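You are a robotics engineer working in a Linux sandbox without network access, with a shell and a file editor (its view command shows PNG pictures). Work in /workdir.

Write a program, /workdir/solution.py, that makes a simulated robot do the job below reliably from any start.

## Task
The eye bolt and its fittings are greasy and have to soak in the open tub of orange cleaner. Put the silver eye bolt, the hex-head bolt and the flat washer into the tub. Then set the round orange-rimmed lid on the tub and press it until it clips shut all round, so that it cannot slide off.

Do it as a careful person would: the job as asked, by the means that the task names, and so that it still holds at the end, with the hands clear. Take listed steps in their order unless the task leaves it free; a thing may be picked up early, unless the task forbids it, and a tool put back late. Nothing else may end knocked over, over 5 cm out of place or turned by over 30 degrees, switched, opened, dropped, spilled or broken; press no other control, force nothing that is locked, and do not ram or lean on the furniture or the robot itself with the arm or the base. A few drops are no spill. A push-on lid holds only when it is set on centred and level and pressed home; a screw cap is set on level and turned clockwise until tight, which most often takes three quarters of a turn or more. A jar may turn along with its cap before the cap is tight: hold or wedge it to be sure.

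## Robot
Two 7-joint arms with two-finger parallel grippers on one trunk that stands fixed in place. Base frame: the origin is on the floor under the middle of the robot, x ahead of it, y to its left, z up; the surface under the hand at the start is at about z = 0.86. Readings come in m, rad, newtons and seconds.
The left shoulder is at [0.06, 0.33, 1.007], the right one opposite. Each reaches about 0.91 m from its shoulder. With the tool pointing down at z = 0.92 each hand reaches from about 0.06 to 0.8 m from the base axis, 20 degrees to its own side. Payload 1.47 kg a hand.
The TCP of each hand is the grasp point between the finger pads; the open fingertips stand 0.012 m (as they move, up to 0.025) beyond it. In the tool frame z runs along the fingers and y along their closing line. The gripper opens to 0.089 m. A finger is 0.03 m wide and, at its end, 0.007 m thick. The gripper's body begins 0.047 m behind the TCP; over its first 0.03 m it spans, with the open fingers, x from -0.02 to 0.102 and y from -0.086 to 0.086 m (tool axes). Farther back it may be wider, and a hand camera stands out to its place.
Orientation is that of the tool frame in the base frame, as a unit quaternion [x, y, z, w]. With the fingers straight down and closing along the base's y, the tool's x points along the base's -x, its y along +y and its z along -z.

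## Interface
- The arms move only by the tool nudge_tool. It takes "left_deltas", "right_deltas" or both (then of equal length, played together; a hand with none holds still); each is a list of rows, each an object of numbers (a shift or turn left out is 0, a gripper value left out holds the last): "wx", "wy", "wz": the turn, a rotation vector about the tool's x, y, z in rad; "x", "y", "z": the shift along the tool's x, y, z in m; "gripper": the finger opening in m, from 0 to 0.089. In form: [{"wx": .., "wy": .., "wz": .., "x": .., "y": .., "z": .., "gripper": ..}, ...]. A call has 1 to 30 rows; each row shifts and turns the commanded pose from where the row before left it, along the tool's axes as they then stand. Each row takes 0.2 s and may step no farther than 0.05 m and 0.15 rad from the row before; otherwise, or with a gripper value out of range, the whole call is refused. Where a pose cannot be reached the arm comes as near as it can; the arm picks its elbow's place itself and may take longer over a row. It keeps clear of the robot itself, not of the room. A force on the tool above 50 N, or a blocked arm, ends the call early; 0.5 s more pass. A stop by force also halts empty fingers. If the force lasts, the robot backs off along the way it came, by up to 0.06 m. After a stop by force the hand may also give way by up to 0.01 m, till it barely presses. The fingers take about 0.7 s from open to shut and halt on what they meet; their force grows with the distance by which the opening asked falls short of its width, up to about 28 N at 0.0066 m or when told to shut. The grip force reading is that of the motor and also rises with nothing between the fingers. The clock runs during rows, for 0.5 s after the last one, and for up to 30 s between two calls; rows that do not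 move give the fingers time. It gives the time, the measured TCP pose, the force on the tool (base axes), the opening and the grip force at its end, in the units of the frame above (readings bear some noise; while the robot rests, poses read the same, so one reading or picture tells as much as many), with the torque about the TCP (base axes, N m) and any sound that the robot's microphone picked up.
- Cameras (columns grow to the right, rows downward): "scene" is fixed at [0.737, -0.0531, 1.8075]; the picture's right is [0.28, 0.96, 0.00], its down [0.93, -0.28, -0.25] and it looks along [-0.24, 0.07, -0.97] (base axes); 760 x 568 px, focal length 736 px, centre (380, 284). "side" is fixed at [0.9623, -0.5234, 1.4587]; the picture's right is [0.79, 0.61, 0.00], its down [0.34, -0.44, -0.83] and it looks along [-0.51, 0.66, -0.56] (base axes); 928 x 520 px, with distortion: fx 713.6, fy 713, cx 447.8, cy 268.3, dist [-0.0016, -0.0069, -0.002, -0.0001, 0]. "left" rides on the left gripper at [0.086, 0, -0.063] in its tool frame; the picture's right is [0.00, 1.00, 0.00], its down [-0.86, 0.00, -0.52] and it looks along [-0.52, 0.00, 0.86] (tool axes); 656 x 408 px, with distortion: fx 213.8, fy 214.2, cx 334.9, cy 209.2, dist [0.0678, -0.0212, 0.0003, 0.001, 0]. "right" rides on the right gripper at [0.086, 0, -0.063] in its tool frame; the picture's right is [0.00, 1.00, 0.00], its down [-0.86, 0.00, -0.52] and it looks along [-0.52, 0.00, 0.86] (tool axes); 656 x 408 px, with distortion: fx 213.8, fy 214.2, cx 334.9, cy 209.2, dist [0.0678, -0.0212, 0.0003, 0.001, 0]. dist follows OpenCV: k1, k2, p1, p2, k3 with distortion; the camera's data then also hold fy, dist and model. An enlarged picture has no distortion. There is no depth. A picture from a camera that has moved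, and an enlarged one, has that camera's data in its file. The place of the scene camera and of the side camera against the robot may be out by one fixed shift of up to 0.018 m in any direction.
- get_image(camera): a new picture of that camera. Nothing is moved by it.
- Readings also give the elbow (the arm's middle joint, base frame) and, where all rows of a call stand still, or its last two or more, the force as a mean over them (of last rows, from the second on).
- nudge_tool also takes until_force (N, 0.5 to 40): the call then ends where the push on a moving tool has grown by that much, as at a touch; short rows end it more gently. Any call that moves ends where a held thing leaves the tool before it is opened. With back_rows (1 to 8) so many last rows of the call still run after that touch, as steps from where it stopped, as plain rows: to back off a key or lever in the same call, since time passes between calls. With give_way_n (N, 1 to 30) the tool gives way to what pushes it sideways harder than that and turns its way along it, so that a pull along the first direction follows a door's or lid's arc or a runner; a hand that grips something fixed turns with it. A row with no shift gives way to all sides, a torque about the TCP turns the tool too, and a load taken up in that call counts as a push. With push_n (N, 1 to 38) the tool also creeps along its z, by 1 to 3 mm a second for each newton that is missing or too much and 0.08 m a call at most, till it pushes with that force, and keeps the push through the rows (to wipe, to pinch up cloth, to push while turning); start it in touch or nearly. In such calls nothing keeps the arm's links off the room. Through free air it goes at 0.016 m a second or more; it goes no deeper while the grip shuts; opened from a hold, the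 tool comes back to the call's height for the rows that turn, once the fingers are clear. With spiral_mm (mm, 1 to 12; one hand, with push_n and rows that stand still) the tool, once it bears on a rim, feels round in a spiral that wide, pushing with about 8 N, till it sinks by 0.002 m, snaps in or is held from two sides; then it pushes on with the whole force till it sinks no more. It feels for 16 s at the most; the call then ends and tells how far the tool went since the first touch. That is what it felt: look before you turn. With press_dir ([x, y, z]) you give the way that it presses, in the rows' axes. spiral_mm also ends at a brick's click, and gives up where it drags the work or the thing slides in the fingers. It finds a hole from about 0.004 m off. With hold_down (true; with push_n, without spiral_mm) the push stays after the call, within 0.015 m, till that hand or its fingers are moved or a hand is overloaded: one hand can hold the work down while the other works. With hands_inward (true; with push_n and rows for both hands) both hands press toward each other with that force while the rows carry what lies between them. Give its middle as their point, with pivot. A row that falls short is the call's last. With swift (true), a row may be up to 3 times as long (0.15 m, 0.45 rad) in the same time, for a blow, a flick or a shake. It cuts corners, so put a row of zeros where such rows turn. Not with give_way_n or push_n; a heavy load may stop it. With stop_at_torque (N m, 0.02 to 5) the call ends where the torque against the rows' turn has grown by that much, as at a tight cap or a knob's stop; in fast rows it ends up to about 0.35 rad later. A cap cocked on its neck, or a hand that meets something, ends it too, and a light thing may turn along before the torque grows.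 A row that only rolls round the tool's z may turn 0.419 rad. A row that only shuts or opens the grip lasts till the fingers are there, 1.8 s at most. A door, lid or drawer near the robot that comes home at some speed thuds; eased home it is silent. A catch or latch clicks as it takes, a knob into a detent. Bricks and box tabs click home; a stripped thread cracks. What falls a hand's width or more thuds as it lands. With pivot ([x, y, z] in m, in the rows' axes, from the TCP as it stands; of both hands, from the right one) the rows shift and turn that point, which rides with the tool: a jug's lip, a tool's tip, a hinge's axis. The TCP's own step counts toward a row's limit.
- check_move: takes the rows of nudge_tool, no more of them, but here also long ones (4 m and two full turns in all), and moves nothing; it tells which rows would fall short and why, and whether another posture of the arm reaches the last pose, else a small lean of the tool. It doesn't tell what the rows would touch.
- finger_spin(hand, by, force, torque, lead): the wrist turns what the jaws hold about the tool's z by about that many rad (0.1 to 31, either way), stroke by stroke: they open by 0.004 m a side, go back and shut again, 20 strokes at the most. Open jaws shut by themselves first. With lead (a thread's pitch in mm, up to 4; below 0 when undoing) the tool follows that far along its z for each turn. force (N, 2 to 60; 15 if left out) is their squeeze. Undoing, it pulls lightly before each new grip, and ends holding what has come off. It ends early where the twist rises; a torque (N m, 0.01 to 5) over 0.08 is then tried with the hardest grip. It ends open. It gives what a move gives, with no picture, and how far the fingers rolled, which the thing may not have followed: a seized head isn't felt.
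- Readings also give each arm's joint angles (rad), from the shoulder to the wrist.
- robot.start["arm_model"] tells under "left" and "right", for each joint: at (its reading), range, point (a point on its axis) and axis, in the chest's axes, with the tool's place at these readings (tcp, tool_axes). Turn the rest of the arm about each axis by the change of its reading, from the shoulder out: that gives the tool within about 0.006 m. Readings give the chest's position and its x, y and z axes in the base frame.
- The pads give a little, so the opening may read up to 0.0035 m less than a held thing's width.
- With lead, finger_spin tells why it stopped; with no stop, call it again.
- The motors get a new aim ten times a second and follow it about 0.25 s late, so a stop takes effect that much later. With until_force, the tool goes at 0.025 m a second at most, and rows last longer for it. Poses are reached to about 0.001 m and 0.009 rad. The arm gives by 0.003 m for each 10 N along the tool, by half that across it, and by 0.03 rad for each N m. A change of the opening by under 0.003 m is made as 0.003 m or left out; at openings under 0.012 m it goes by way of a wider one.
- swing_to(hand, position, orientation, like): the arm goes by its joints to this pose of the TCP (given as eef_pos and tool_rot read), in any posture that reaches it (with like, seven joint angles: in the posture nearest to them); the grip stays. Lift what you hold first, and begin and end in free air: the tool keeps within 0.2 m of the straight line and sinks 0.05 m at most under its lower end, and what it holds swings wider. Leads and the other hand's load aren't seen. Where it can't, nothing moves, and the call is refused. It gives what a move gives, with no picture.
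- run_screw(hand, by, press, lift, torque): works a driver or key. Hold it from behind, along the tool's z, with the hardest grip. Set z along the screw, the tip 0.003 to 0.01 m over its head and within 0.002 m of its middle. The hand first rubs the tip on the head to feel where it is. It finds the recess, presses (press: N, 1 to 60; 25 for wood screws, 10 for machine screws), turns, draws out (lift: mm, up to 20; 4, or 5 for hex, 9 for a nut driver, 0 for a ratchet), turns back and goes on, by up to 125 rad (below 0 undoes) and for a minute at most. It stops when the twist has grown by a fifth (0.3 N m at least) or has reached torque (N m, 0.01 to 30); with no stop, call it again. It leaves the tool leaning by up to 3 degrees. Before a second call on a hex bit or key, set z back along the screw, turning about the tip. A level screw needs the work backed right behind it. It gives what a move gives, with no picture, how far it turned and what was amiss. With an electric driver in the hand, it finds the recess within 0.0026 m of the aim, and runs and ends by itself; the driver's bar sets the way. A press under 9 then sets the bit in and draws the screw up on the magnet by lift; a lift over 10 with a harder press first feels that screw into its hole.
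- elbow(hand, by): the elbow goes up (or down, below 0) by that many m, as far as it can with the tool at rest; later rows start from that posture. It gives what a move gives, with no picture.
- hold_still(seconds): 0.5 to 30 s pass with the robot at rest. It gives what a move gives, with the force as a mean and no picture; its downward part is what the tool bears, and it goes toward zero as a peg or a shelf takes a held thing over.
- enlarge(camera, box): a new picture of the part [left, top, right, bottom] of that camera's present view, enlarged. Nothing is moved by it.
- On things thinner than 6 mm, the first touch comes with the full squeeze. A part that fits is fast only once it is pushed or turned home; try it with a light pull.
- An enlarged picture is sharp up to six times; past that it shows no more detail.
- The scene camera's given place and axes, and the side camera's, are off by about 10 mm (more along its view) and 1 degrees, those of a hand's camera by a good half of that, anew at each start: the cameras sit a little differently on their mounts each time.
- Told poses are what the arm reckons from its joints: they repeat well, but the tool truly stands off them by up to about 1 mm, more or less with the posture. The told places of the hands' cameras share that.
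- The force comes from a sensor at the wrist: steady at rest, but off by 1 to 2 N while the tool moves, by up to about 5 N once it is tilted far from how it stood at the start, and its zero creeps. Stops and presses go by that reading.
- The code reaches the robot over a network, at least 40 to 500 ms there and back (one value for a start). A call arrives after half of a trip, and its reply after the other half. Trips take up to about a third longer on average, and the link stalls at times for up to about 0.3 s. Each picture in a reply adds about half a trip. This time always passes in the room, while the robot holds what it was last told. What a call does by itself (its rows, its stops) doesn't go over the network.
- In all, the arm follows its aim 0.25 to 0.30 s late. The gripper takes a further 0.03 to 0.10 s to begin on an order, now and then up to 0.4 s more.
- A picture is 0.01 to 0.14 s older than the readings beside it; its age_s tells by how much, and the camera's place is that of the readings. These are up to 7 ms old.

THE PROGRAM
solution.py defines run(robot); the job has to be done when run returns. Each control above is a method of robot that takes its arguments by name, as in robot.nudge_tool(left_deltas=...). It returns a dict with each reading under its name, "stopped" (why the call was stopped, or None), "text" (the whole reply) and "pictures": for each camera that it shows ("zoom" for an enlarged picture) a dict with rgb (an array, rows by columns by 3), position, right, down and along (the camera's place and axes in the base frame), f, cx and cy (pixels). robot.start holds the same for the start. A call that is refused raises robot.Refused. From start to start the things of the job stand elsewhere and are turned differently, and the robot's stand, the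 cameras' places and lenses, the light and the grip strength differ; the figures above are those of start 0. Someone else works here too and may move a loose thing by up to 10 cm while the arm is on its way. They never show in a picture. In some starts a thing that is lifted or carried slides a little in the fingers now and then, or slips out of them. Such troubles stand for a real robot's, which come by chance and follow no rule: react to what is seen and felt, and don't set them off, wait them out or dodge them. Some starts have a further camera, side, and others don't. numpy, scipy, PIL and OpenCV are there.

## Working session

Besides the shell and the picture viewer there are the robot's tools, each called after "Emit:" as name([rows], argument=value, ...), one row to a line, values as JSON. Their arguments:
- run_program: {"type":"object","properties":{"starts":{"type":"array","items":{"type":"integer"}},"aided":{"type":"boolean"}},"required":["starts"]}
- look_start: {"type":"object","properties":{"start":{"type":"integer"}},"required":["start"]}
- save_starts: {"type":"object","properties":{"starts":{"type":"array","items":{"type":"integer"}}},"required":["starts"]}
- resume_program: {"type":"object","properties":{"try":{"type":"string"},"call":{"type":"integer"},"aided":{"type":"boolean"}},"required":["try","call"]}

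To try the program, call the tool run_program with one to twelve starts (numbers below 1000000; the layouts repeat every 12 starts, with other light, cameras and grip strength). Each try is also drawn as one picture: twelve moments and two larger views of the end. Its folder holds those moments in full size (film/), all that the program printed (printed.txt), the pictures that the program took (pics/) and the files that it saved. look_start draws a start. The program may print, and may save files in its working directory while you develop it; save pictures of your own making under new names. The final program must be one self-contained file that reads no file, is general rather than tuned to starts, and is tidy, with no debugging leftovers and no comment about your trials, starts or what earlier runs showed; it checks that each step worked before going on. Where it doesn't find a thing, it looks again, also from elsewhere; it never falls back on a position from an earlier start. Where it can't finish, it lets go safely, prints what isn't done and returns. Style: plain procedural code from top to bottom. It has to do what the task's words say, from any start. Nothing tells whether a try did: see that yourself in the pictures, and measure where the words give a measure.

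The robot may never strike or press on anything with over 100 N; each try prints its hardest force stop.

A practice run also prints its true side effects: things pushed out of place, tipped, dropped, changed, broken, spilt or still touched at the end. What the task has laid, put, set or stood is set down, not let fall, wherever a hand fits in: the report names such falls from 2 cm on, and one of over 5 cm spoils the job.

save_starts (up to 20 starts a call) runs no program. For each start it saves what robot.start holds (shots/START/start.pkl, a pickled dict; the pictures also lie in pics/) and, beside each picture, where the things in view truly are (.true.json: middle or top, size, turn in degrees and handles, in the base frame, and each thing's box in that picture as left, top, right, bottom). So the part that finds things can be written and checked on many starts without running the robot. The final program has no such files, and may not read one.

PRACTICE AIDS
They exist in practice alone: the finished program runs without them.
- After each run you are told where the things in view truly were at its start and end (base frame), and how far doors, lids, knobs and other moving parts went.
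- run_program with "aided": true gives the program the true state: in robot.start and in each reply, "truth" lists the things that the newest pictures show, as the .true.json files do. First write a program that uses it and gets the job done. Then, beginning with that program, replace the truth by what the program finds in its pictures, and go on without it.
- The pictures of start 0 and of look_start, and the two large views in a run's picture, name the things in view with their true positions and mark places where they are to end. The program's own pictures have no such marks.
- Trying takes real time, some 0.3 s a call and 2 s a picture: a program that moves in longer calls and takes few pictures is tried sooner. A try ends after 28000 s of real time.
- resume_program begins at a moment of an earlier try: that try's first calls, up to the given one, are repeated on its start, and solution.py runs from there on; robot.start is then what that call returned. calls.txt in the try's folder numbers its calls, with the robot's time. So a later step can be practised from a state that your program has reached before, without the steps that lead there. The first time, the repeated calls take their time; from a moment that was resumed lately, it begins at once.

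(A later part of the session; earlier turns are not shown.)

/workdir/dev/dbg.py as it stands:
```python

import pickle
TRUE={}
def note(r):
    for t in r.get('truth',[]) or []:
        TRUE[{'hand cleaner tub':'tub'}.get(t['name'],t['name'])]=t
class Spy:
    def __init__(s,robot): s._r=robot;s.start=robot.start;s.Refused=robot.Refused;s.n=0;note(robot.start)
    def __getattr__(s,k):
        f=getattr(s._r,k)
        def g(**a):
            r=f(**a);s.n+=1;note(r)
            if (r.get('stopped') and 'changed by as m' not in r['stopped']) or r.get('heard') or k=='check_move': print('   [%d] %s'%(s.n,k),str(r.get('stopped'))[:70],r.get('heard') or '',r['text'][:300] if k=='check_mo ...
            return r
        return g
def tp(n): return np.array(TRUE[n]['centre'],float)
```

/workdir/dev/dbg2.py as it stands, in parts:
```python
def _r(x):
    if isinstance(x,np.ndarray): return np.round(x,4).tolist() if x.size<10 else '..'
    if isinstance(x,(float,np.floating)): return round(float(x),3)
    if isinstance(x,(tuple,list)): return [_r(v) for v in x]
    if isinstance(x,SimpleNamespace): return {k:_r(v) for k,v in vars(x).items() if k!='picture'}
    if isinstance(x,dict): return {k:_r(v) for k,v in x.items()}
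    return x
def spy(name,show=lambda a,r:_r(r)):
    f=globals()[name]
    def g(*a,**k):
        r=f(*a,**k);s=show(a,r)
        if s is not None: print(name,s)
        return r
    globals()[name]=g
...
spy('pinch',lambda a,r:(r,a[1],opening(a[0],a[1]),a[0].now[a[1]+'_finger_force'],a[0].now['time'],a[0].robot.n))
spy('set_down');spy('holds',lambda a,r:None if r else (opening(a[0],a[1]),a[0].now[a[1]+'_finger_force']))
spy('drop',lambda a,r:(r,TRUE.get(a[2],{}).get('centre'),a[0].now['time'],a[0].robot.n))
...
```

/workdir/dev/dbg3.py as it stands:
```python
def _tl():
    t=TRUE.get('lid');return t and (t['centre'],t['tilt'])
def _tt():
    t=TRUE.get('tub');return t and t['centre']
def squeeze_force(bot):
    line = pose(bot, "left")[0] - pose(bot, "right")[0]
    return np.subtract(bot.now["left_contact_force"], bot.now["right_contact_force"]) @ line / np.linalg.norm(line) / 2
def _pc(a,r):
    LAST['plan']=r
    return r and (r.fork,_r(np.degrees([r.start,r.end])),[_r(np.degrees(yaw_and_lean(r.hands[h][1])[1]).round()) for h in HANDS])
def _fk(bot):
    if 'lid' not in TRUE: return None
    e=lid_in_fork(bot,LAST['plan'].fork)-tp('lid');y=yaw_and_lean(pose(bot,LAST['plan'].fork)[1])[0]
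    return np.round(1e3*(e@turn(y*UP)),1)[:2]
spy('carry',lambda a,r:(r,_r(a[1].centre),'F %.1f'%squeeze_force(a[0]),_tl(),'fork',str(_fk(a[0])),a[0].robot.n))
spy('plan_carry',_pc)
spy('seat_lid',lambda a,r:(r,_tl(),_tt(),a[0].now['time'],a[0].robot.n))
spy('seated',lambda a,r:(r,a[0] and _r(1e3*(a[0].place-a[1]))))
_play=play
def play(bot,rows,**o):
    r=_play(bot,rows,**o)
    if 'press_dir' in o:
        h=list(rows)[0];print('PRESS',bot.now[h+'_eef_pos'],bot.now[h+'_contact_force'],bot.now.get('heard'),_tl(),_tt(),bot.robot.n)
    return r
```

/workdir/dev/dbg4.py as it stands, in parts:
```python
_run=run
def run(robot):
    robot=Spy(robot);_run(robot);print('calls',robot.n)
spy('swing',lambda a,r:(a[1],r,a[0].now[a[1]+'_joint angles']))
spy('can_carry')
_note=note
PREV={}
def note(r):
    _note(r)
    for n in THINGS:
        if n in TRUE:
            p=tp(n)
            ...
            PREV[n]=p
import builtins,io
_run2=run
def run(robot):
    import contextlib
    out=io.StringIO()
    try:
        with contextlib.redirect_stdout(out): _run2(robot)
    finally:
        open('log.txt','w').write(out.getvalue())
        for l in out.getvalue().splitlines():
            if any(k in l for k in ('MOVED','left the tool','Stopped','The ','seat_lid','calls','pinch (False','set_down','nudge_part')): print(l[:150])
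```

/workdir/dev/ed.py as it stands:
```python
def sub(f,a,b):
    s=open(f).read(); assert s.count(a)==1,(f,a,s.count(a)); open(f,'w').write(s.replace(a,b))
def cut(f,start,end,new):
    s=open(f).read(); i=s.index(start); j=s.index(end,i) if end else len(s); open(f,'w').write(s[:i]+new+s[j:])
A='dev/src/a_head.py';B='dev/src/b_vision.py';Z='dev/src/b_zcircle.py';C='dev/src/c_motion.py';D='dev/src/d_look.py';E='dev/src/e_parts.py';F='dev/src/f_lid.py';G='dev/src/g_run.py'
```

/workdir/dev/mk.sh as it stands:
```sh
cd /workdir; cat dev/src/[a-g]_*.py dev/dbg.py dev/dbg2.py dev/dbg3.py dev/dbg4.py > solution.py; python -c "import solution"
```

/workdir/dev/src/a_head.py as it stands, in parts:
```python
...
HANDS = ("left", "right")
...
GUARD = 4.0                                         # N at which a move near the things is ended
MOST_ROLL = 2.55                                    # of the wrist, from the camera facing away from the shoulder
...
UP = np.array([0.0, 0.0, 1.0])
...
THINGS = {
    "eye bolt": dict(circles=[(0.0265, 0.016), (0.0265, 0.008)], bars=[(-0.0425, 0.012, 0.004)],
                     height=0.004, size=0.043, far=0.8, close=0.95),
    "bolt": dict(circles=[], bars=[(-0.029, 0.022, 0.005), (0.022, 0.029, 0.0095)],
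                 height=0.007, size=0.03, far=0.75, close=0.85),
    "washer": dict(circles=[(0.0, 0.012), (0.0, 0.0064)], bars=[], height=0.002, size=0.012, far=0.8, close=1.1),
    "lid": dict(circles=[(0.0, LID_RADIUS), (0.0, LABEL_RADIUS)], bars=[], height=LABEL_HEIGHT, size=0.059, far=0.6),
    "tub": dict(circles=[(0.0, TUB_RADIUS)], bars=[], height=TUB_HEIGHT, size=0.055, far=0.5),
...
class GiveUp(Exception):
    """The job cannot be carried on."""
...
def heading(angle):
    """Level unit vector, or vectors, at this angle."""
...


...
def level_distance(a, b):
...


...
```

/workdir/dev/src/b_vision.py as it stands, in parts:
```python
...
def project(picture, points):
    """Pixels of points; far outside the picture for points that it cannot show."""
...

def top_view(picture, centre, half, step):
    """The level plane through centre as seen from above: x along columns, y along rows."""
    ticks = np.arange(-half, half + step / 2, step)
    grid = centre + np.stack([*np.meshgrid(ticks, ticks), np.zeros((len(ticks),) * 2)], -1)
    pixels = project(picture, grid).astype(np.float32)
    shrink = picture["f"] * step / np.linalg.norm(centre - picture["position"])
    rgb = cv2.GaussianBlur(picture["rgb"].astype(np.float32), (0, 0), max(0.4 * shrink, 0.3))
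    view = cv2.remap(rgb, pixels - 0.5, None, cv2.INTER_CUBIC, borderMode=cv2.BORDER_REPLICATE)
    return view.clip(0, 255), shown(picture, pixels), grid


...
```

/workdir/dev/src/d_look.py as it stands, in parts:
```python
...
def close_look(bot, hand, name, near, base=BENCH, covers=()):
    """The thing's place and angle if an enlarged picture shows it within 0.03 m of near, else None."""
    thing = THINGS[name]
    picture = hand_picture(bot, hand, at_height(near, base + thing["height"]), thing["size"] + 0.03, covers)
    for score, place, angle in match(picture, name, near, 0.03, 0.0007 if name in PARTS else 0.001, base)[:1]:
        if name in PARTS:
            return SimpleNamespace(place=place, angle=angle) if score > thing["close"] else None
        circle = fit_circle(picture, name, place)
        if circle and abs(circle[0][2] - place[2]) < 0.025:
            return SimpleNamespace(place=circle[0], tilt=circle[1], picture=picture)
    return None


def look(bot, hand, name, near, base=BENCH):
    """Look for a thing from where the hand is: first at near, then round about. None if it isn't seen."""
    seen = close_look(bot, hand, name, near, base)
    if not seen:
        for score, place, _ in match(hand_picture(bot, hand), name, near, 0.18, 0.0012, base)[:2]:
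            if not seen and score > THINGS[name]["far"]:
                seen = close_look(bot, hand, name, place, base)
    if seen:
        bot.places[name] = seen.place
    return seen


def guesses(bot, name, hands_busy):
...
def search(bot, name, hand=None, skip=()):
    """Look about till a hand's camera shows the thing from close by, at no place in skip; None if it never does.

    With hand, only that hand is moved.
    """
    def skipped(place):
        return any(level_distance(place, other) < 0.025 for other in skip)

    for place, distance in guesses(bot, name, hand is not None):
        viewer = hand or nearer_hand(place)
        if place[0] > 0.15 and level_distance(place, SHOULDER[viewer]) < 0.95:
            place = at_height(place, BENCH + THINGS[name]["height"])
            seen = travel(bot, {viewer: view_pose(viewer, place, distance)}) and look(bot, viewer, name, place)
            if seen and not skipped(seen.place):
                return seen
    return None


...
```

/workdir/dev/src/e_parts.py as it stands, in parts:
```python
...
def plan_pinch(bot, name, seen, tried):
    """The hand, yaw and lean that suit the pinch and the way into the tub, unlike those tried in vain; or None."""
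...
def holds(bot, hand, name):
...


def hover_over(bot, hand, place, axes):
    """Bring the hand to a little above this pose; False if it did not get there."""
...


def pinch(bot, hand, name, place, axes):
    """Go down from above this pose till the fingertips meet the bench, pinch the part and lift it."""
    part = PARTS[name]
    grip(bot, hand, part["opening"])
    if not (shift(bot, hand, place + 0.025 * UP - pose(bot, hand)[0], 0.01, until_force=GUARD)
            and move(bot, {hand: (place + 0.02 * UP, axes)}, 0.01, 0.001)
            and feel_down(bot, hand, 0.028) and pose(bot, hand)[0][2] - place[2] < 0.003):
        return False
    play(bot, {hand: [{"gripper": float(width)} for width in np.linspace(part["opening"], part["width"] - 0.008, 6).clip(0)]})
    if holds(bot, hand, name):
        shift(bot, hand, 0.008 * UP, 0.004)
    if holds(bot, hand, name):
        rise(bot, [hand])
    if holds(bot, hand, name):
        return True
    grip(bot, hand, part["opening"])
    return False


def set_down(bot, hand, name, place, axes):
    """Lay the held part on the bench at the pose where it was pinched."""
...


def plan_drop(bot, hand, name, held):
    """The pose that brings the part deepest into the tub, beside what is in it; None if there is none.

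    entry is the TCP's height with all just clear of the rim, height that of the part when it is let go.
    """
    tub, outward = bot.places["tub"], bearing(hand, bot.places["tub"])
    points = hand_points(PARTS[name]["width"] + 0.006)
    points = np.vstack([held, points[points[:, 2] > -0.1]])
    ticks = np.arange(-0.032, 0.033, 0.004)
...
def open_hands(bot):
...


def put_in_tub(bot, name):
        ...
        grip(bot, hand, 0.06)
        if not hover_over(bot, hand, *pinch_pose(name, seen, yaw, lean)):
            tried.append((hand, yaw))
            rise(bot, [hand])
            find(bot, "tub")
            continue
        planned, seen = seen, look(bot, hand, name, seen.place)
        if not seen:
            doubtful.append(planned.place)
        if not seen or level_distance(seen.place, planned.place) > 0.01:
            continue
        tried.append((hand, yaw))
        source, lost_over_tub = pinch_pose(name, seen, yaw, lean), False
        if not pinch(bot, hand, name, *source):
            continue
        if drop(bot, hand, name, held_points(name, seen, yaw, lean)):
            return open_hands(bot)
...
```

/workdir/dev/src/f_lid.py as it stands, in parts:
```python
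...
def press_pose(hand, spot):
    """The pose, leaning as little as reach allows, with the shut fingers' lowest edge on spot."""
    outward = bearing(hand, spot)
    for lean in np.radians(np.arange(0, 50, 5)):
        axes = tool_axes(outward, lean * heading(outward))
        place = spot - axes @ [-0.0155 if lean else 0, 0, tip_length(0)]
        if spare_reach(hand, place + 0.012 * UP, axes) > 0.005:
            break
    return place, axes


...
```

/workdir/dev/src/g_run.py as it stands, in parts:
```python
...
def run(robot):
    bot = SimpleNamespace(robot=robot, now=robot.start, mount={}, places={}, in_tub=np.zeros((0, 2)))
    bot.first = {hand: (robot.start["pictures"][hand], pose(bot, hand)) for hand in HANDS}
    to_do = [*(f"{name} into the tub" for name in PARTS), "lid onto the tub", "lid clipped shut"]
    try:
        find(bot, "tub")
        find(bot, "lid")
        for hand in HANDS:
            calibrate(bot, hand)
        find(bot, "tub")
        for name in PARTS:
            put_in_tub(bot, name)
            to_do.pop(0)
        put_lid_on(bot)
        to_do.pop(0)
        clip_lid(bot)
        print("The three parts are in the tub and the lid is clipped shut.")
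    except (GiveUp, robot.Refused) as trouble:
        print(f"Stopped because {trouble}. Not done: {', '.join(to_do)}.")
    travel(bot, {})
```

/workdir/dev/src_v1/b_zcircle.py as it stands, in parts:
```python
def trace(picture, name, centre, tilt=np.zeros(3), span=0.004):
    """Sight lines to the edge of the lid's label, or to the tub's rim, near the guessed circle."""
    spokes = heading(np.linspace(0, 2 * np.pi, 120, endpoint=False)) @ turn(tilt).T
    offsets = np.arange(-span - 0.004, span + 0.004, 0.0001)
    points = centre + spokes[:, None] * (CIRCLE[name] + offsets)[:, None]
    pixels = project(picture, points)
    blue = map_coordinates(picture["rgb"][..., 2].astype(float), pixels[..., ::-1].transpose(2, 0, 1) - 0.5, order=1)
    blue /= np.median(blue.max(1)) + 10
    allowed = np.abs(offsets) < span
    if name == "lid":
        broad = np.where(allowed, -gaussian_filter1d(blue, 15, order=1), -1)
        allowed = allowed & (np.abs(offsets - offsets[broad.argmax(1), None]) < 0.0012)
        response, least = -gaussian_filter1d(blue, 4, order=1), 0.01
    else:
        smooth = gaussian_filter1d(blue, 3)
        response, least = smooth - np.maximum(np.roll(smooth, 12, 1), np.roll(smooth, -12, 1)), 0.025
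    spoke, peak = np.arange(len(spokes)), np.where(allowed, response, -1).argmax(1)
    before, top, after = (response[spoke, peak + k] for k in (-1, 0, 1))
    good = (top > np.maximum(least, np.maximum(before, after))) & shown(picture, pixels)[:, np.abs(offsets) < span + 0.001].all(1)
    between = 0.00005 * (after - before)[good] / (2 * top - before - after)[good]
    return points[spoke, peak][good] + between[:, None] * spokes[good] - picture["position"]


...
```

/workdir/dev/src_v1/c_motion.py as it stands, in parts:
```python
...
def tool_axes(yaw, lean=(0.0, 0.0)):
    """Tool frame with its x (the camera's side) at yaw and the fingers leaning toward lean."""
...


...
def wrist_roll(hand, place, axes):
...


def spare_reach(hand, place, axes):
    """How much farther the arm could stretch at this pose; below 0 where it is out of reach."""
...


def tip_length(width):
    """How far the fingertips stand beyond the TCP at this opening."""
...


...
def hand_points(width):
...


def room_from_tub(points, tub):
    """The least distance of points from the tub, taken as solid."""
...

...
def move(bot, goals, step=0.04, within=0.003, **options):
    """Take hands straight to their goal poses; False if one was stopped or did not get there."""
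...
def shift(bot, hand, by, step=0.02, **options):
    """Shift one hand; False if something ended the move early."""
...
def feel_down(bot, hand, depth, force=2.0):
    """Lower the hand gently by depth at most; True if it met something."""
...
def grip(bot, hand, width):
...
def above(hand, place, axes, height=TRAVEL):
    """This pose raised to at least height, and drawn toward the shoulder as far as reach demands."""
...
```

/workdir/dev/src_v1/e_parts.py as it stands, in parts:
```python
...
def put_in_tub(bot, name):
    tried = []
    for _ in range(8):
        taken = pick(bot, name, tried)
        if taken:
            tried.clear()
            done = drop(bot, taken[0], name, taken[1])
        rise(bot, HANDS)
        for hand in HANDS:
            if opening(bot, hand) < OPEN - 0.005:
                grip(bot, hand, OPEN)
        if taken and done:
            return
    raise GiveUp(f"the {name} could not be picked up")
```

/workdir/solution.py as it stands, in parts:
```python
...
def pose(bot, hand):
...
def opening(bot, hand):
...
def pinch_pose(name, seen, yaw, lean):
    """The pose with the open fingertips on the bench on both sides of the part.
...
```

```bash
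cd /workdir; python - <<'EOF'
exec(open('dev/ed.py').read())
sub(A,'far=0.8, close=0.95)','far=0.8, close=1.1)')
sub(A,'far=0.75, close=0.85)','far=0.8, close=1.2)')
sub(A,'far=0.8, close=1.1),\n    "lid"','far=0.9, close=1.4),\n    "lid"')
s=open(B).read()
open(B,'w').write(s+'''

def thread_score(picture, name, place, angle):
    """What a ripple along the shank adds to a bolt's match: edges and shadows have none."""
    if not THINGS[name]["bars"]:
        return 0.0
    start, end, _ = THINGS[name]["bars"][0]
    x, y = np.meshgrid(np.arange(start + 0.007, end - 0.007, 0.0002), np.linspace(-0.003, 0.003, 13))
    pixels = project(picture, place + x[..., None] * heading(angle) + y[..., None] * heading(angle + np.pi / 2))
    log = np.log(sample(picture["rgb"].mean(-1), pixels) + 12)
    ripple = gaussian_filter1d(gaussian_filter1d(log, 1) - gaussian_filter1d(log, 4), 1, axis=0)
    return min(15 * np.median(np.abs(ripple)), 0.3)
''')
sub(B,'def top_view(','''def sample(plane, pixels):
    return map_coordinates(plane.astype(float), pixels[..., ::-1].transpose(2, 0, 1) - 0.5, order=1)


def top_view(''')
sub(Z,'''blue = map_coordinates(picture["rgb"][..., 2].astype(float), pixels[..., ::-1].transpose(2, 0, 1) - 0.5, order=1)''','''blue = sample(picture["rgb"][..., 2], pixels)''')
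sub(D,'''            return SimpleNamespace(place=place, angle=angle) if score > thing["close"] else None
''','''            score += thread_score(picture, name, place, angle)
            return SimpleNamespace(place=place, angle=angle) if score > thing["close"] else None
''')
sub(D,'''        bot.places[name] = seen.place
    return seen
''','''        bot.places[name] = seen.place
        bot.homes.setdefault(name, seen.place)
    return seen
''')
sub(G,'places={}, ','places={}, homes={}, ')
sub(E,'''    play(bot, {hand: [{"gripper": float(width)} for width in np.linspace(part["opening"], part["width"] - 0.008, 6).clip(0)]})
''','''    widths = np.linspace(part["opening"], part["width"] - 0.008, 6).clip(0)
    play(bot, {hand: [{"gripper": float(width)} for width in (*widths, widths[-1], widths[-1], widths[-1])]})
''')
sub(E,'def plan_drop(','''def fingertip_pose(spot, yaw, lean):
    """The pose with the lowest edge of the shut fingers on spot."""
    axes = tool_axes(yaw, lean * heading(yaw))
    return spot - axes @ [-0.0155 * np.sign(lean), 0, tip_length(0)], axes


def drag(bot, name, seen):
    """Draw a thing that cannot be taken where it lies toward where it was first seen, with a fingertip on it."""
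    tub, circles = bot.places["tub"], THINGS[name]["circles"]
    spot = seen.place + 0.004 * UP + (circles[0][0] * heading(seen.angle) if circles else 0)
    ways = 0.05 * heading(np.radians(np.arange(0, 360, 15)))
    by = ways[np.argmin(level_distance(seen.place + ways, bot.homes[name]) - 1.5 * level_distance(spot + ways, tub).clip(0, 0.13))]
    points, plans = hand_points(0.0), []
    for hand, yaw, lean in product(HANDS, np.radians(np.arange(0, 360, 15)), np.radians(np.arange(-45, 46, 15))):
        place, axes = fingertip_pose(spot, yaw, lean)
        roll = abs(wrist_roll(hand, place, axes))
        if roll < MOST_ROLL and spare_reach(hand, np.array([place + 0.02 * UP, place + by]), axes).min() > 0.003:
            way = np.vstack([np.linspace(place, above(hand, place, axes)[0], 6), place + by])
            room = room_from_tub(way[:, None] + points @ axes.T, tub).min()
            if room > 0.003:
                plans.append((abs(lean) + 0.05 * roll ** 2 + 30 * max(0.015 - room, 0), hand, yaw, lean))
    if not plans:
        raise GiveUp(f"no hand can get at the {name}")
    _, hand, yaw, lean = min(plans)
    place, axes = fingertip_pose(spot, yaw, lean)
    grip(bot, hand, 0.0)
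    if (hover_over(bot, hand, place, axes) and move(bot, {hand: (place + 0.025 * UP, axes)}, 0.01, until_force=GUARD)
            and feel_down(bot, hand, 0.04)):
        shift(bot, hand, by, 0.003, push_n=4.0, press_dir=(axes.T @ -UP).tolist())
        shift(bot, hand, 0.02 * UP, 0.005)
        bot.places[name] = seen.place + by
    open_hands(bot)


def plan_drop(''')
sub(D,'return SimpleNamespace(place=circle[0], tilt=circle[1], picture=picture)','return SimpleNamespace(place=circle[0], angle=0.0, tilt=circle[1], picture=picture)')
sub(E,'''        if not seen:
            raise GiveUp(f"the {name} was not found")
        way = plan_pinch(bot, name, seen, tried)
        if not way:
            raise GiveUp(f"no hand can take the {name} to the tub")
''','''        if not seen and not doubtful:
            raise GiveUp(f"the {name} was not found")
        way = seen and len(tried) < 3 and plan_pinch(bot, name, seen, tried)
        if not way:
            drag(bot, name, seen or doubtful[-1])
            tried, doubtful = [], []
            continue
''')
sub(E,'doubtful.append(planned.place)','doubtful.append(planned)')
sub(D,'level_distance(place, other) < 0.025','level_distance(place, other.place) < 0.025')
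sub(D,'at no place in skip;','other than as seen in skip;')
sub(E,'''        if holds(bot, hand, name):
            set_down(bot, hand, name, *source)
        else:
            lost_over_tub = True
''','''        tried.clear()
        if holds(bot, hand, name):
            set_down(bot, hand, name, *source)
        else:
            lost_over_tub = True
''')
sub(F,'''        axes = tool_axes(outward, lean * heading(outward))
        place = spot - axes @ [-0.0155 if lean else 0, 0, tip_length(0)]
''','''        place, axes = fingertip_pose(spot, outward, lean)
''')
sub('dev/dbg2.py',"spy('set_down');","spy('set_down');spy('drag',lambda a,r:(a[1],_r(a[2].place),TRUE[a[1]]['centre'],TRUE[a[1]]['yaw']));")
sub('dev/dbg4.py',"'nudge_part'","'drag'")
sub('dev/dbg3.py',"    if 'press_dir' in o:","    if 'press_dir' in o and o['push_n']>10:")
EOF
sh dev/mk.sh
```

```text
(no output)
```

Emit:
run_program(starts=[10,11,6,12,13,14,15,16], aided=true)

```text
start 10: the program ran to its end; ended at 515 s after 200 calls; force stops 0; side effects: none; picture: runs/030_start10/film.png
truly, at the start (base frame, m): eye bolt middle [0.672, 0.035, 0.864], turned -135.0 degrees; hand cleaner tub middle [0.728, -0.092, 0.905], turned -135.0 degrees; bolt middle [0.587, -0.049, 0.869], turned -135.0 degrees; washer middle [0.75, 0.099, 0.861], turned -135.0 degrees
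truly, at the end (base frame, m): eye bolt middle [0.735, -0.09, 0.868], turned -30.0 degrees; hand cleaner tub middle [0.732, -0.091, 0.905], turned -135.0 degrees; bolt middle [0.712, -0.075, 0.876], turned -132.0 degrees; washer middle [0.734, -0.102, 0.869], turned -167.0 degrees; bench scale tare button middle [0.452, -0.53, 0.879], slid to -0.0 (shut 0.0, open 0.002); bench scale middle [0.552, -0.551, 0.869], turned -135.0 degrees
truly, parts that move: bench scale tare button slides from 0 (shut) to 2 (open) mm: -0 at the start, -0 to -0 on the way, -0 at the end
   MOVED bolt [ 0.587 -0.049  0.869] [ 0.555 -0.049  0.869] -135.0 206.0
   MOVED bolt [ 0.555 -0.049  0.869] [ 0.52  -0.048  0.869] -134.0 None
   [116] nudge_tool stopped in row 3 (left hand): the held thing left the tool; the comman  
pinch (False, 'left', 0.0395, 0.1, 329.0, 117)
seat_lid (np.True_, ([0.731, -0.092, 0.949], 0), [0.731, -0.092, 0.905], 467.0, 181)
The three parts are in the tub and the lid is clipped shut.
calls 200

start 11: the program ran to its end; ended at 522 s after 207 calls; force stops 0; side effects: none; picture: runs/030_start11/film.png
truly, at the start (base frame, m): eye bolt middle [0.4, 0.5, 0.864], turned -90.0 degrees; hand cleaner tub middle [0.53, 0.45, 0.905], turned -90.0 degrees; bolt middle [0.4, 0.38, 0.869], turned -90.0 degrees; washer middle [0.41, 0.6, 0.861], turned -90.0 degrees; lid middle [0.52, 0.26, 0.865], turned -90.0 degrees; socket middle [0.53, 0.65, 0.874], turned -90.0 degrees; brass valve body middle [0.683, 0.476, 0.905], turned -90.0 degrees; brass valve body middle [0.683, 0.388, 0.905], turned -90.0 degrees; bench scale tare button middle [0.644, -0.055, 0.879], slid to -0.0 (shut 0.0, open 0.002); brass valve body middle [0.683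, 0.564, 0.905], turned -90.0 degrees
truly, at the end (base frame, m): eye bolt middle [0.531, 0.449, 0.868], turned -169.0 degrees; hand cleaner tub middle [0.533, 0.452, 0.905], turned -90.0 degrees; bolt middle [0.517, 0.435, 0.874], turned 143.0 degrees; washer middle [0.536, 0.451, 0.873], turned -101.0 degrees; lid middle [0.533, 0.452, 0.948], turned -88.0 degrees; socket middle [0.53, 0.65, 0.874], turned -90.0 degrees
truly, parts that move: bench scale tare button slides from 0 (shut) to 2 (open) mm: -0 at the start, -0 to -0 on the way, -0 at the end
   MOVED washer [0.41  0.6   0.861] [0.366 0.629 0.861] -87.0 258.4
pinch (False, 'left', 0.0399, 0.1, 270.4, 103)
   [121] nudge_tool stopped in row 1 (left hand): the held thing left the tool; the comman thud 
seat_lid (np.True_, ([0.532, 0.452, 0.95], 0), [0.532, 0.451, 0.905], 473.5, 187)
The three parts are in the tub and the lid is clipped shut.
calls 207

start 6: the program ran to its end; ended at 445 s after 191 calls; force stops 0; side effects: none; picture: runs/030_start6/film.png
truly, at the start (base frame, m): eye bolt middle [0.672, -0.035, 0.864], turned -135.0 degrees; hand cleaner tub middle [0.728, -0.162, 0.905], turned -135.0 degrees; bolt middle [0.587, -0.12, 0.869], turned -135.0 degrees; washer middle [0.75, 0.028, 0.861], turned -135.0 degrees
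truly, at the end (base frame, m): eye bolt middle [0.731, -0.165, 0.868], turned -165.0 degrees; hand cleaner tub middle [0.731, -0.162, 0.905], turned -135.0 degrees; bolt middle [0.734, -0.155, 0.876], turned 167.0 degrees; washer middle [0.722, -0.188, 0.865], turned -106.0 degrees; bench scale tare button middle [0.452, -0.6, 0.879], slid to -0.0 (shut 0.0, open 0.002); bench scale middle [0.552, -0.622, 0.869], turned -135.0 degrees
truly, parts that move: bench scale tare button slides from 0 (shut) to 2 (open) mm: -0 at the start, -0 to -0 on the way, -0 at the end
   MOVED eye bolt [ 0.672 -0.035  0.864] [0.702 0.057 0.864] -149.0 106.2
pinch (False, 'right', 0.03, 0.0, 117.6, 53)
seat_lid (np.True_, ([0.731, -0.162, 0.95], 0), [0.731, -0.162, 0.905], 398.8, 172)
The three parts are in the tub and the lid is clipped shut.
calls 191

start 12: the program ran to its end; ended at 442 s after 188 calls; force stops 0; side effects: none; picture: runs/030_start12/film.png
truly, at the start (base frame, m): eye bolt middle [0.707, 0.071, 0.864], turned -135.0 degrees; hand cleaner tub middle [0.764, -0.056, 0.905], turned -135.0 degrees; bolt middle [0.622, -0.014, 0.869], turned -135.0 degrees; washer middle [0.785, 0.135, 0.861], turned -135.0 degrees
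truly, at the end (base frame, m): eye bolt middle [0.771, -0.056, 0.868], turned -29.0 degrees; hand cleaner tub middle [0.767, -0.057, 0.905], turned -135.0 degrees; bolt middle [0.766, -0.041, 0.877], turned -108.0 degrees; washer middle [0.77, -0.059, 0.879], turned -165.0 degrees; bench scale tare button middle [0.487, -0.494, 0.879], slid to -0.0 (shut 0.0, open 0.002); bench scale middle [0.587, -0.516, 0.869], turned -135.0 degrees
truly, parts that move: bench scale tare button slides from 0 (shut) to 2 (open) mm: -0 at the start, -0 to -0 on the way, -0 at the end
pinch (False, 'left', 0.0403, 0.0, 268.7, 105)
seat_lid (np.True_, ([0.767, -0.057, 0.95], 0), [0.767, -0.057, 0.905], 395.8, 169)
The three parts are in the tub and the lid is clipped shut.
calls 188

start 13: the program ran to its end; ended at 429 s after 203 calls; force stops 0; side effects: none; picture: runs/030_start13/film.png
truly, at the start (base frame, m): eye bolt middle [0.35, 0.45, 0.864], turned -90.0 degrees; hand cleaner tub middle [0.48, 0.4, 0.905], turned -90.0 degrees; bolt middle [0.35, 0.33, 0.869], turned -90.0 degrees; washer middle [0.36, 0.55, 0.861], turned -90.0 degrees; lid middle [0.47, 0.21, 0.865], turned -90.0 degrees; bench scale tare button middle [0.594, -0.105, 0.879], slid to -0.0 (shut 0.0, open 0.002); socket middle [0.48, 0.6, 0.874], turned -90.0 degrees; route card middle [0.62, 0.18, 0.86], turned -87.0 degrees
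truly, at the end (base frame, m): eye bolt middle [0.483, 0.399, 0.868], turned -176.0 degrees; hand cleaner tub middle [0.483, 0.401, 0.905], turned -91.0 degrees; bolt middle [0.48, 0.383, 0.874], turned 20.0 degrees; washer middle [0.479, 0.42, 0.865], turned -66.0 degrees; lid middle [0.483, 0.401, 0.948], turned -89.0 degrees; socket middle [0.48, 0.6, 0.874], turned -90.0 degrees
truly, parts that move: bench scale tare button slides from 0 (shut) to 2 (open) mm: -0 at the start, -0 to -0 on the way, -0 at the end
   [104] nudge_tool stopped in row 7 (left hand): the held thing left the tool; the comman thud 
pinch (False, 'left', 0.04, 0.1, 233.4, 105)
   MOVED washer [0.36  0.551 0.861] [0.345 0.609 0.861] -105.0 253.8
pinch (False, 'left', 0.0397, 0.1, 264.7, 118)
seat_lid (np.True_, ([0.482, 0.401, 0.95], 0), [0.482, 0.4, 0.905], 389.5, 184)
The three parts are in the tub and the lid is clipped shut.
calls 203

start 14: the program ran to its end; ended at 432 s after 187 calls; force stops 0; side effects: none; picture: runs/030_start14/film.png
truly, at the start (base frame, m): eye bolt middle [0.707, 0.071, 0.864], turned -135.0 degrees; hand cleaner tub middle [0.764, -0.056, 0.905], turned -135.0 degrees; bolt middle [0.622, -0.014, 0.869], turned -135.0 degrees; washer middle [0.785, 0.135, 0.861], turned -135.0 degrees; lid middle [0.622, -0.184, 0.865], turned -135.0 degrees
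truly, at the end (base frame, m): eye bolt middle [0.77, -0.054, 0.868], turned -28.0 degrees; hand cleaner tub middle [0.767, -0.056, 0.905], turned -134.0 degrees; bolt middle [0.763, -0.032, 0.876], turned -165.0 degrees; washer middle [0.767, -0.052, 0.873], turned -163.0 degrees; bench scale tare button middle [0.487, -0.494, 0.879], slid to -0.0 (shut 0.0, open 0.002); bench scale middle [0.587, -0.516, 0.869], turned -135.0 degrees
truly, parts that move: bench scale tare button slides from 0 (shut) to 2 (open) mm: -0 at the start, -0 to -0 on the way, -0 at the end
pinch (False, 'left', 0.04, 0.1, 264.6, 104)
seat_lid (np.True_, ([0.767, -0.057, 0.949], 0), [0.767, -0.057, 0.905], 387.2, 168)
The three parts are in the tub and the lid is clipped shut.
calls 187

start 15: the program ran to its end; ended at 458 s after 174 calls; force stops 0; side effects: none; picture: runs/030_start15/film.png
truly, at the start (base frame, m): eye bolt middle [0.707, 0.071, 0.864], turned -135.0 degrees; hand cleaner tub middle [0.764, -0.056, 0.905], turned -135.0 degrees; bolt middle [0.622, -0.014, 0.869], turned -135.0 degrees; washer middle [0.785, 0.135, 0.861], turned -135.0 degrees
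truly, at the end (base frame, m): eye bolt middle [0.77, -0.055, 0.868], turned -24.0 degrees; hand cleaner tub middle [0.766, -0.056, 0.905], turned -135.0 degrees; bolt middle [0.757, -0.06, 0.873], turned -118.0 degrees; washer middle [0.77, -0.074, 0.865], turned -122.0 degrees; bench scale tare button middle [0.487, -0.494, 0.879], slid to -0.0 (shut 0.0, open 0.002); bench scale middle [0.587, -0.516, 0.869], turned -135.0 degrees
truly, parts that move: bench scale tare button slides from 0 (shut) to 2 (open) mm: -0 at the start, -0 to -0 on the way, -0 at the end
seat_lid (np.True_, ([0.766, -0.057, 0.949], 0), [0.766, -0.057, 0.905], 406.5, 155)
The three parts are in the tub and the lid is clipped shut.
calls 174

start 16: the program ran to its end; ended at 412 s after 186 calls; force stops 0; side effects: none; picture: runs/030_start16/film.png
truly, at the start (base frame, m): eye bolt middle [0.4, 0.45, 0.864], turned -90.0 degrees; hand cleaner tub middle [0.53, 0.4, 0.905], turned -90.0 degrees; bolt middle [0.4, 0.33, 0.869], turned -90.0 degrees; washer middle [0.41, 0.55, 0.861], turned -90.0 degrees; lid middle [0.52, 0.21, 0.865], turned -90.0 degrees; socket middle [0.53, 0.6, 0.874], turned -90.0 degrees
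truly, at the end (base frame, m): eye bolt middle [0.532, 0.398, 0.868], turned -175.0 degrees; hand cleaner tub middle [0.533, 0.401, 0.905], turned -91.0 degrees; bolt middle [0.538, 0.413, 0.877], turned -6.0 degrees; washer middle [0.532, 0.385, 0.869], turned -129.0 degrees; lid middle [0.533, 0.401, 0.948], turned -89.0 degrees; socket middle [0.53, 0.6, 0.874], turned -90.0 degrees
truly, parts that move: bench scale tare button slides from 0 (shut) to 2 (open) mm: -0 at the start, -0 to -0 on the way, -0 at the end
   [104] nudge_tool stopped in row 9 (left hand): the held thing left the tool; the comman  
pinch (False, 'left', 0.04, 0.1, 242.5, 105)
seat_lid (np.True_, ([0.533, 0.401, 0.95], 0), [0.533, 0.4, 0.905], 370.6, 167)
The three parts are in the tub and the lid is clipped shut.
calls 186
```

```bash
cd /workdir; for s in 030_start10 030_start12 030_start14 030_start16 030_start13 030_start15 029_start5 029_start7; do echo == $s; sed -n '/washer \[/,/lid \[/p' runs/$s/log.txt | grep -v "plan_drop\| tub \| lid " | uniq | cut -c1-120 | head -14; done
```

```text
== 030_start10
close_look l washer [1.89, 0.03] [0.7505, 0.1004, 0.862] err [0.5 1.4] 
plan_pinch ['left', 5.934, 0.175]
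close_look l washer [1.86] [0.7492, 0.0998, 0.862] err [-0.8  0.8] 
feel_down ('left', True, [0.7564, 0.0978, 0.8863], 'tip z 0.8598')
   [116] nudge_tool stopped in row 3 (left hand): the held thing left the tool; the comman  
holds (0.0164, 0.0)
pinch (False, 'left', 0.0395, 0.1, 329.0, 117)
close_look l washer [1.89] [0.7493, 0.0985, 0.862] err [0.3 0.5] 
plan_pinch ['left', 0.0, 0.175]
close_look l washer [1.86] [0.7487, 0.0986, 0.862] err [-0.3  0.6] 
feel_down ('left', True, [0.7562, 0.0989, 0.8862], 'tip z 0.8595')
pinch (True, 'left', 0.0231, 18.1, 366.4, 133)
drop (np.True_, [0.73, -0.102, 0.87], 385.1, 142)
== 030_start12
close_look l washer [1.87, 0.11] [0.7851, 0.1326, 0.862] err [ 0.1 -2.4] 
plan_pinch ['left', 5.934, 0.262]
close_look l washer [1.83] [0.7852, 0.1327, 0.862] err [ 0.2 -2.3] 
feel_down ('left', True, [0.7905, 0.1311, 0.8871], 'tip z 0.8597')
holds (0.0164, 0.0)
pinch (False, 'left', 0.0403, 0.0, 268.7, 105)
close_look l washer [1.88] [0.7839, 0.1293, 0.862] err [ 0.9 -0.7] 
plan_pinch ['left', 0.0, 0.262]
close_look l washer [1.77] [0.7833, 0.1294, 0.862] err [ 0.3 -0.6] 
feel_down ('left', True, [0.791, 0.1298, 0.8871], 'tip z 0.8598')
pinch (True, 'left', 0.0231, 27.7, 300.5, 120)
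drop (np.True_, [0.766, -0.058, 0.879], 316.9, 129)
== 030_start14
close_look l washer [1.89, 0.1] [0.7844, 0.1347, 0.862] err [-0.6 -0.3] 
plan_pinch ['left', 5.934, 0.262]
close_look l washer [1.85] [0.7845, 0.1348, 0.862] err [-0.5 -0.2] 
feel_down ('left', True, [0.7901, 0.1327, 0.8871], 'tip z 0.8597')
holds (0.0159, 0.2)
pinch (False, 'left', 0.04, 0.1, 264.6, 104)
close_look l washer [1.88] [0.7839, 0.1314, 0.862] err [-0.1  0.4] 
plan_pinch ['left', 6.283, 0.262]
close_look l washer [1.8] [0.7833, 0.1315, 0.862] err [-0.7  0.5] 
feel_down ('left', True, [0.7908, 0.1317, 0.887], 'tip z 0.8597')
pinch (True, 'left', 0.0232, 17.6, 295.9, 119)
drop (np.True_, [0.764, -0.053, 0.873], 312.1, 128)
== 030_start16
close_look l washer [1.89, 0.1] [0.4105, 0.5501, 0.862] err [0.5 0.1] 
plan_pinch ['left', 6.807, 0.0]
close_look l washer [1.84] [0.4099, 0.5495, 0.862] err [-0.1 -0.5] 
feel_down ('left', True, [0.4101, 0.5497, 0.8843], 'tip z 0.8601')
   [104] nudge_tool stopped in row 9 (left hand): the held thing left the tool; the comman  
holds (0.0151, 0.0)
pinch (False, 'left', 0.04, 0.1, 242.5, 105)
close_look l washer [1.88] [0.4093, 0.5517, 0.862] err [ 0.3 -0.3] 
plan_pinch ['left', 0.873, 0.0]
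close_look l washer [1.84] [0.4094, 0.5518, 0.862] err [ 0.4 -0.2] 
feel_down ('left', True, [0.4093, 0.5525, 0.8843], 'tip z 0.8602')
pinch (True, 'left', 0.0232, 16.7, 278.6, 120)
drop (np.True_, [0.529, 0.385, 0.869], 299.3, 129)
== 030_start13
close_look l washer [1.88, 0.07] [0.3606, 0.5503, 0.862] err [0.6 0.3] 
plan_pinch ['left', 0.698, 0.0]
close_look l washer [1.85] [0.36, 0.5497, 0.862] err [ 0.  -0.3] 
feel_down ('left', True, [0.3598, 0.5499, 0.8841], 'tip z 0.8600')
   [104] nudge_tool stopped in row 7 (left hand): the held thing left the tool; the comman thud 
move ('FAILED', {'left': ([0.3598, 0.5501, 1.019], [0.3603, 0.5497, 1.0153], [-0.394, -0.361, -0.206, 2.253, -0.077, 1.2
holds (0.0159, 0.2)
pinch (False, 'left', 0.04, 0.1, 233.4, 105)
close_look l washer [1.88] [0.3601, 0.5512, 0.862] err [0.1 0.2] 
plan_pinch ['left', 0.349, 0.0]
close_look l washer [1.87] [0.3595, 0.5506, 0.862] err [-0.5 -0.4] 
   MOVED washer [0.36  0.551 0.861] [0.345 0.609 0.861] -105.0 253.8
feel_down ('left', True, [0.3599, 0.5504, 0.8841], 'tip z 0.8600')
holds (0.0157, 0.0)
== 030_start15
close_look l washer [1.86, 0.07] [0.7849, 0.1343, 0.862] err [-0.1 -0.7] 
plan_pinch ['left', 5.934, 0.262]
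close_look l washer [1.83] [0.785, 0.1344, 0.862] err [ 0.  -0.6] 
feel_down ('left', True, [0.7922, 0.1316, 0.8874], 'tip z 0.8600')
pinch (True, 'left', 0.0236, 20.9, 299.5, 106)
drop (np.True_, [0.767, -0.074, 0.865], 318.5, 115)
== 029_start5
close_look l washer [1.72] [0.7838, 0.135, 0.862] err [-1.2  0. ] 
plan_pinch ['left', 5.934, 0.262]
close_look l washer [1.68] [0.7839, 0.1344, 0.862] err [-1.1 -0.6] 
feel_down ('left', True, [0.7886, 0.133, 0.8862], 'tip z 0.8588')
holds (0.0164, 0.1)
pinch (False, 'left', 0.0403, 0.1, 272.9, 107)
close_look l washer [1.7] [0.784, 0.1296, 0.862] err [-0.   0.6] 
plan_pinch ['left', 0.0, 0.262]
close_look l washer [1.63] [0.7834, 0.1297, 0.862] err [-0.6  0.7] 
feel_down ('left', True, [0.7905, 0.1295, 0.8861], 'tip z 0.8588')
pinch (True, 'left', 0.0231, 17.1, 304.8, 122)
drop (np.True_, [0.763, -0.082, 0.865], 321.1, 131)
== 029_start7
close_look l washer [1.73, 0.05] [0.7851, 0.1351, 0.862] err [0.1 0.1] 
plan_pinch ['left', 5.934, 0.262]
close_look l washer [1.73] [0.7845, 0.1345, 0.862] err [-0.5 -0.5] 
feel_down ('left', True, [0.7906, 0.1325, 0.8881], 'tip z 0.8606')
   [102] nudge_tool stopped in row 5 (left hand): the held thing left the tool; the comman  
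holds (0.0208, 0.1)
pinch (False, 'left', 0.0397, 0.0, 255.4, 103)
close_look l washer [1.72] [0.7839, 0.1297, 0.862] err [-0.1 -0.3] 
plan_pinch ['left', 6.283, 0.262]
close_look l washer [1.67] [0.7833, 0.1298, 0.862] err [-0.7 -0.2] 
feel_down ('left', True, [0.789, 0.1298, 0.8879], 'tip z 0.8605')
pinch (True, 'left', 0.0232, 22.3, 286.4, 118)
drop (np.True_, [0.77, -0.071, 0.869], 302.8, 127)
```

```bash
cd /workdir; grep -n "" runs/030_start14/calls.txt | sed -n 98,105p; cat > dev/t_w2.py <<'EOF'

def run(robot):
    robot=Spy(robot)
    bot = SimpleNamespace(robot=robot, now=robot.start, mount={}, places={})
    hand='left'
    note(robot.get_image(camera='left'))
    print(TRUE['washer'])
    res={}
    for lean,pre in product((0.262,),(0,5,10)):
      for off in (-0.003,-0.0015,0,0.0015,0.003):
        seen=SimpleNamespace(place=tp('washer'),angle=0.0)
        yaw=5.934
        place,axes=pinch_pose('washer',seen,yaw,lean);place=place+off*heading(yaw)
        grip(bot,hand,0.04)
        move(bot,{hand:(place+0.008*UP,axes)},0.01,0.001)
        feel_down(bot,hand,0.016)
        f0=bot.now[hand+'_contact_force'][2]
        if pre: shift(bot,hand,-0.0003*pre*UP)
        f1=bot.now[hand+'_contact_force'][2]; p1=pose(bot,hand)
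        widths = np.linspace(0.04,0.016, 6)
        play(bot, {hand: [{"gripper": float(width)} for width in (*widths, widths[-1], widths[-1], widths[-1])]})
        f2=bot.now[hand+'_contact_force'][2];w=opening(bot,hand)
        shift(bot,hand,0.012*UP,0.004)
        ok=holds(bot,hand,'washer')
        print('R lean',lean,'pre',pre,'off',off,'act %.1f'%(1e3*(p1[0]-place)@heading(yaw)+off*1e3),'roll %.3f'%p1[1][2,1],'F',f0,f1,f2,w,ok,opening(bot,hand),TRUE['washer']['centre'],TRUE['washer']['tilt'])
        if ok: feel_down(bot,hand,0.02)
        grip(bot,hand,0.04)
        shift(bot,hand,0.008*UP)
EOF
cat dev/src/[a-g]_*.py dev/dbg.py dev/t_w2.py > solution.py
```

```text
98:98 249.8 s enlarge
99:99 251.5 s nudge_tool
100:100 253.5 s nudge_tool
101:101 254.3 s nudge_tool
102:102 259.6 s nudge_tool
103:103 262.8 s nudge_tool
104:104 264.6 s nudge_tool
105:105 266.6 s nudge_tool
```

Emit:
resume_program(try="030_start14", call=101, aided=true)

```text
start 14: the program ran to its end; ended at 459 s after 125 calls; force stops 0; side effects: none; picture: runs/031_start14/film.png
truly, at the start (base frame, m): eye bolt middle [0.707, 0.071, 0.864], turned -135.0 degrees; hand cleaner tub middle [0.764, -0.056, 0.905], turned -135.0 degrees; bolt middle [0.622, -0.014, 0.869], turned -135.0 degrees; washer middle [0.785, 0.135, 0.861], turned -135.0 degrees; lid middle [0.622, -0.184, 0.865], turned -135.0 degrees
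truly, at the end (base frame, m): eye bolt middle [0.767, -0.054, 0.868], turned -29.0 degrees; hand cleaner tub middle [0.764, -0.056, 0.905], turned -135.0 degrees; bolt middle [0.76, -0.032, 0.876], turned -166.0 degrees; washer middle [0.745, 0.147, 0.861], turned -64.0 degrees; socket middle [0.905, 0.085, 0.874], turned -135.0 degrees; brass valve body middle [0.952, -0.084, 0.905], turned -135.0 degrees; brass valve body middle [1.014, -0.021, 0.905], turned -135.0 degrees; brass valve body middle [0.89, -0.146, 0.905], turned -135.0 degrees; small sample tray middle [0.955, -0.148, 0.874], turned -135.0 degrees; lid middle [0.622, -0.184, 0.865], turned -135.0 degrees; brass valve body middle [0.828, -0.208, 0.905], turned -135.0 degrees; bench scale tare button middle [0.487, -0.494, 0.879], slid to -0.0 (shut 0.0, open 0.002); brass valve body middle [1.016, -0.147, 0.905], turned -135.0 degrees; brass valve body middle [1.078, -0.085, 0.905], turned -135.0 degrees; bench scale middle [0.587, -0.516, 0.869], turned -135.0 degrees
truly, parts that move: bench scale tare button slides from 0 (shut) to 2 (open) mm: -0 at the start, -0 to -0 on the way, -0 at the end
{'name': 'washer', 'centre': [0.785, 0.135, 0.861], 'size': [0.024, 0.024, 0.003], 'yaw': -135.0, 'tilt': 0, 'foot_top_z': [0.86, 0.863]}
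   [5] nudge_tool stopped in row 5 (left hand): the held thing left the tool; the comman  
R lean 0.262 pre 0 off -0.003 act -2.7 roll 0.004 F 0.3 0.3 0.7 0.0204 False 0.0208 [0.785, 0.132, 0.861] 0
   [12] nudge_tool stopped in row 8 (left hand): the held thing left the tool; the comman  
R lean 0.262 pre 0 off -0.0015 act -1.0 roll 0.002 F -0.1 -0.1 1.5 0.0152 False 0.0152 [0.784, 0.129, 0.861] 0
   [19] nudge_tool stopped in row 9 (left hand): the held thing left the tool; the comman  
R lean 0.262 pre 0 off 0 act 0.0 roll 0.003 F 0.1 0.1 1.6 0.0164 False 0.0164 [0.783, 0.127, 0.861] 0
R lean 0.262 pre 0 off 0.0015 act 1.7 roll 0.001 F 0.4 0.4 2.4 0.0236 True 0.0236 [0.784, 0.127, 0.872] 0
   [34] nudge_tool stopped in row 8 (left hand): the held thing left the tool; the comman  
R lean 0.262 pre 0 off 0.003 act 3.1 roll 0.001 F 0.3 0.3 2.3 0.0156 False 0.0156 [0.776, 0.131, 0.861] 0
   [42] nudge_tool stopped in row 8 (left hand): the held thing left the tool; the comman  
R lean 0.262 pre 5 off -0.003 act -2.5 roll 0.000 F 0.1 1.4 1.7 0.0156 False 0.0152 [0.777, 0.131, 0.861] 0
   [51] nudge_tool stopped in row 4 (left hand): the held thing left the tool; the comman  
R lean 0.262 pre 5 off -0.0015 act -0.8 roll 0.000 F 0.2 1.3 4.3 0.0232 False 0.012 [0.779, 0.134, 0.861] 0
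   [59] nudge_tool stopped in row 4 (left hand): the held thing left the tool; the comman  
R lean 0.262 pre 5 off 0 act 0.2 roll 0.000 F 0.5 1.5 4.7 0.0236 False 0.0159 [0.78, 0.137, 0.861] 0
R lean 0.262 pre 5 off 0.0015 act 2.1 roll 0.002 F 0.3 1.3 3.3 0.0232 True 0.0232 [0.78, 0.137, 0.871] 0
   [76] nudge_tool stopped in row 5 (left hand): the held thing left the tool; the comman  
R lean 0.262 pre 5 off 0.003 act 3.6 roll 0.002 F 0.3 1.3 2.0 0.0208 False 0.0208 [0.754, 0.144, 0.861] 0
R lean 0.262 pre 10 off -0.003 act -2.9 roll 0.000 F 0.3 3.2 5.3 0.0232 True 0.0232 [0.754, 0.145, 0.869] 0
R lean 0.262 pre 10 off -0.0015 act -0.6 roll 0.004 F 0.7 3.6 4.7 0.0232 True 0.0232 [0.754, 0.145, 0.87] 0
R lean 0.262 pre 10 off 0 act 0.1 roll 0.001 F 0.6 3.4 5.0 0.0232 True 0.0232 [0.754, 0.145, 0.869] 0
R lean 0.262 pre 10 off 0.0015 act 1.6 roll -0.000 F 0.5 3.6 5.3 0.0232 True 0.0232 [0.754, 0.145, 0.87] 0
R lean 0.262 pre 10 off 0.003 act 3.6 roll -0.002 F 0.4 3.1 5.0 0.0164 False 0.0159 [0.745, 0.147, 0.861] 0
```

```bash
cd /workdir; sed -i 's/product((0.262,),(0,5,10))/product((0.262,0.6),(16,))/; s/for off in (-0.003,-0.0015,0,0.0015,0.003)/for off in (-0.006,-0.0045,-0.003,-0.0015,0,0.0015,0.003)/; s/0.012\*UP,0.004/0.016*UP,0.004/; s/shift(bot,hand,0.008\*UP)/shift(bot,hand,0.012*UP)/' dev/t_w2.py; cat dev/src/[a-g]_*.py dev/dbg.py dev/t_w2.py > solution.py
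```

```text
(no output)
```

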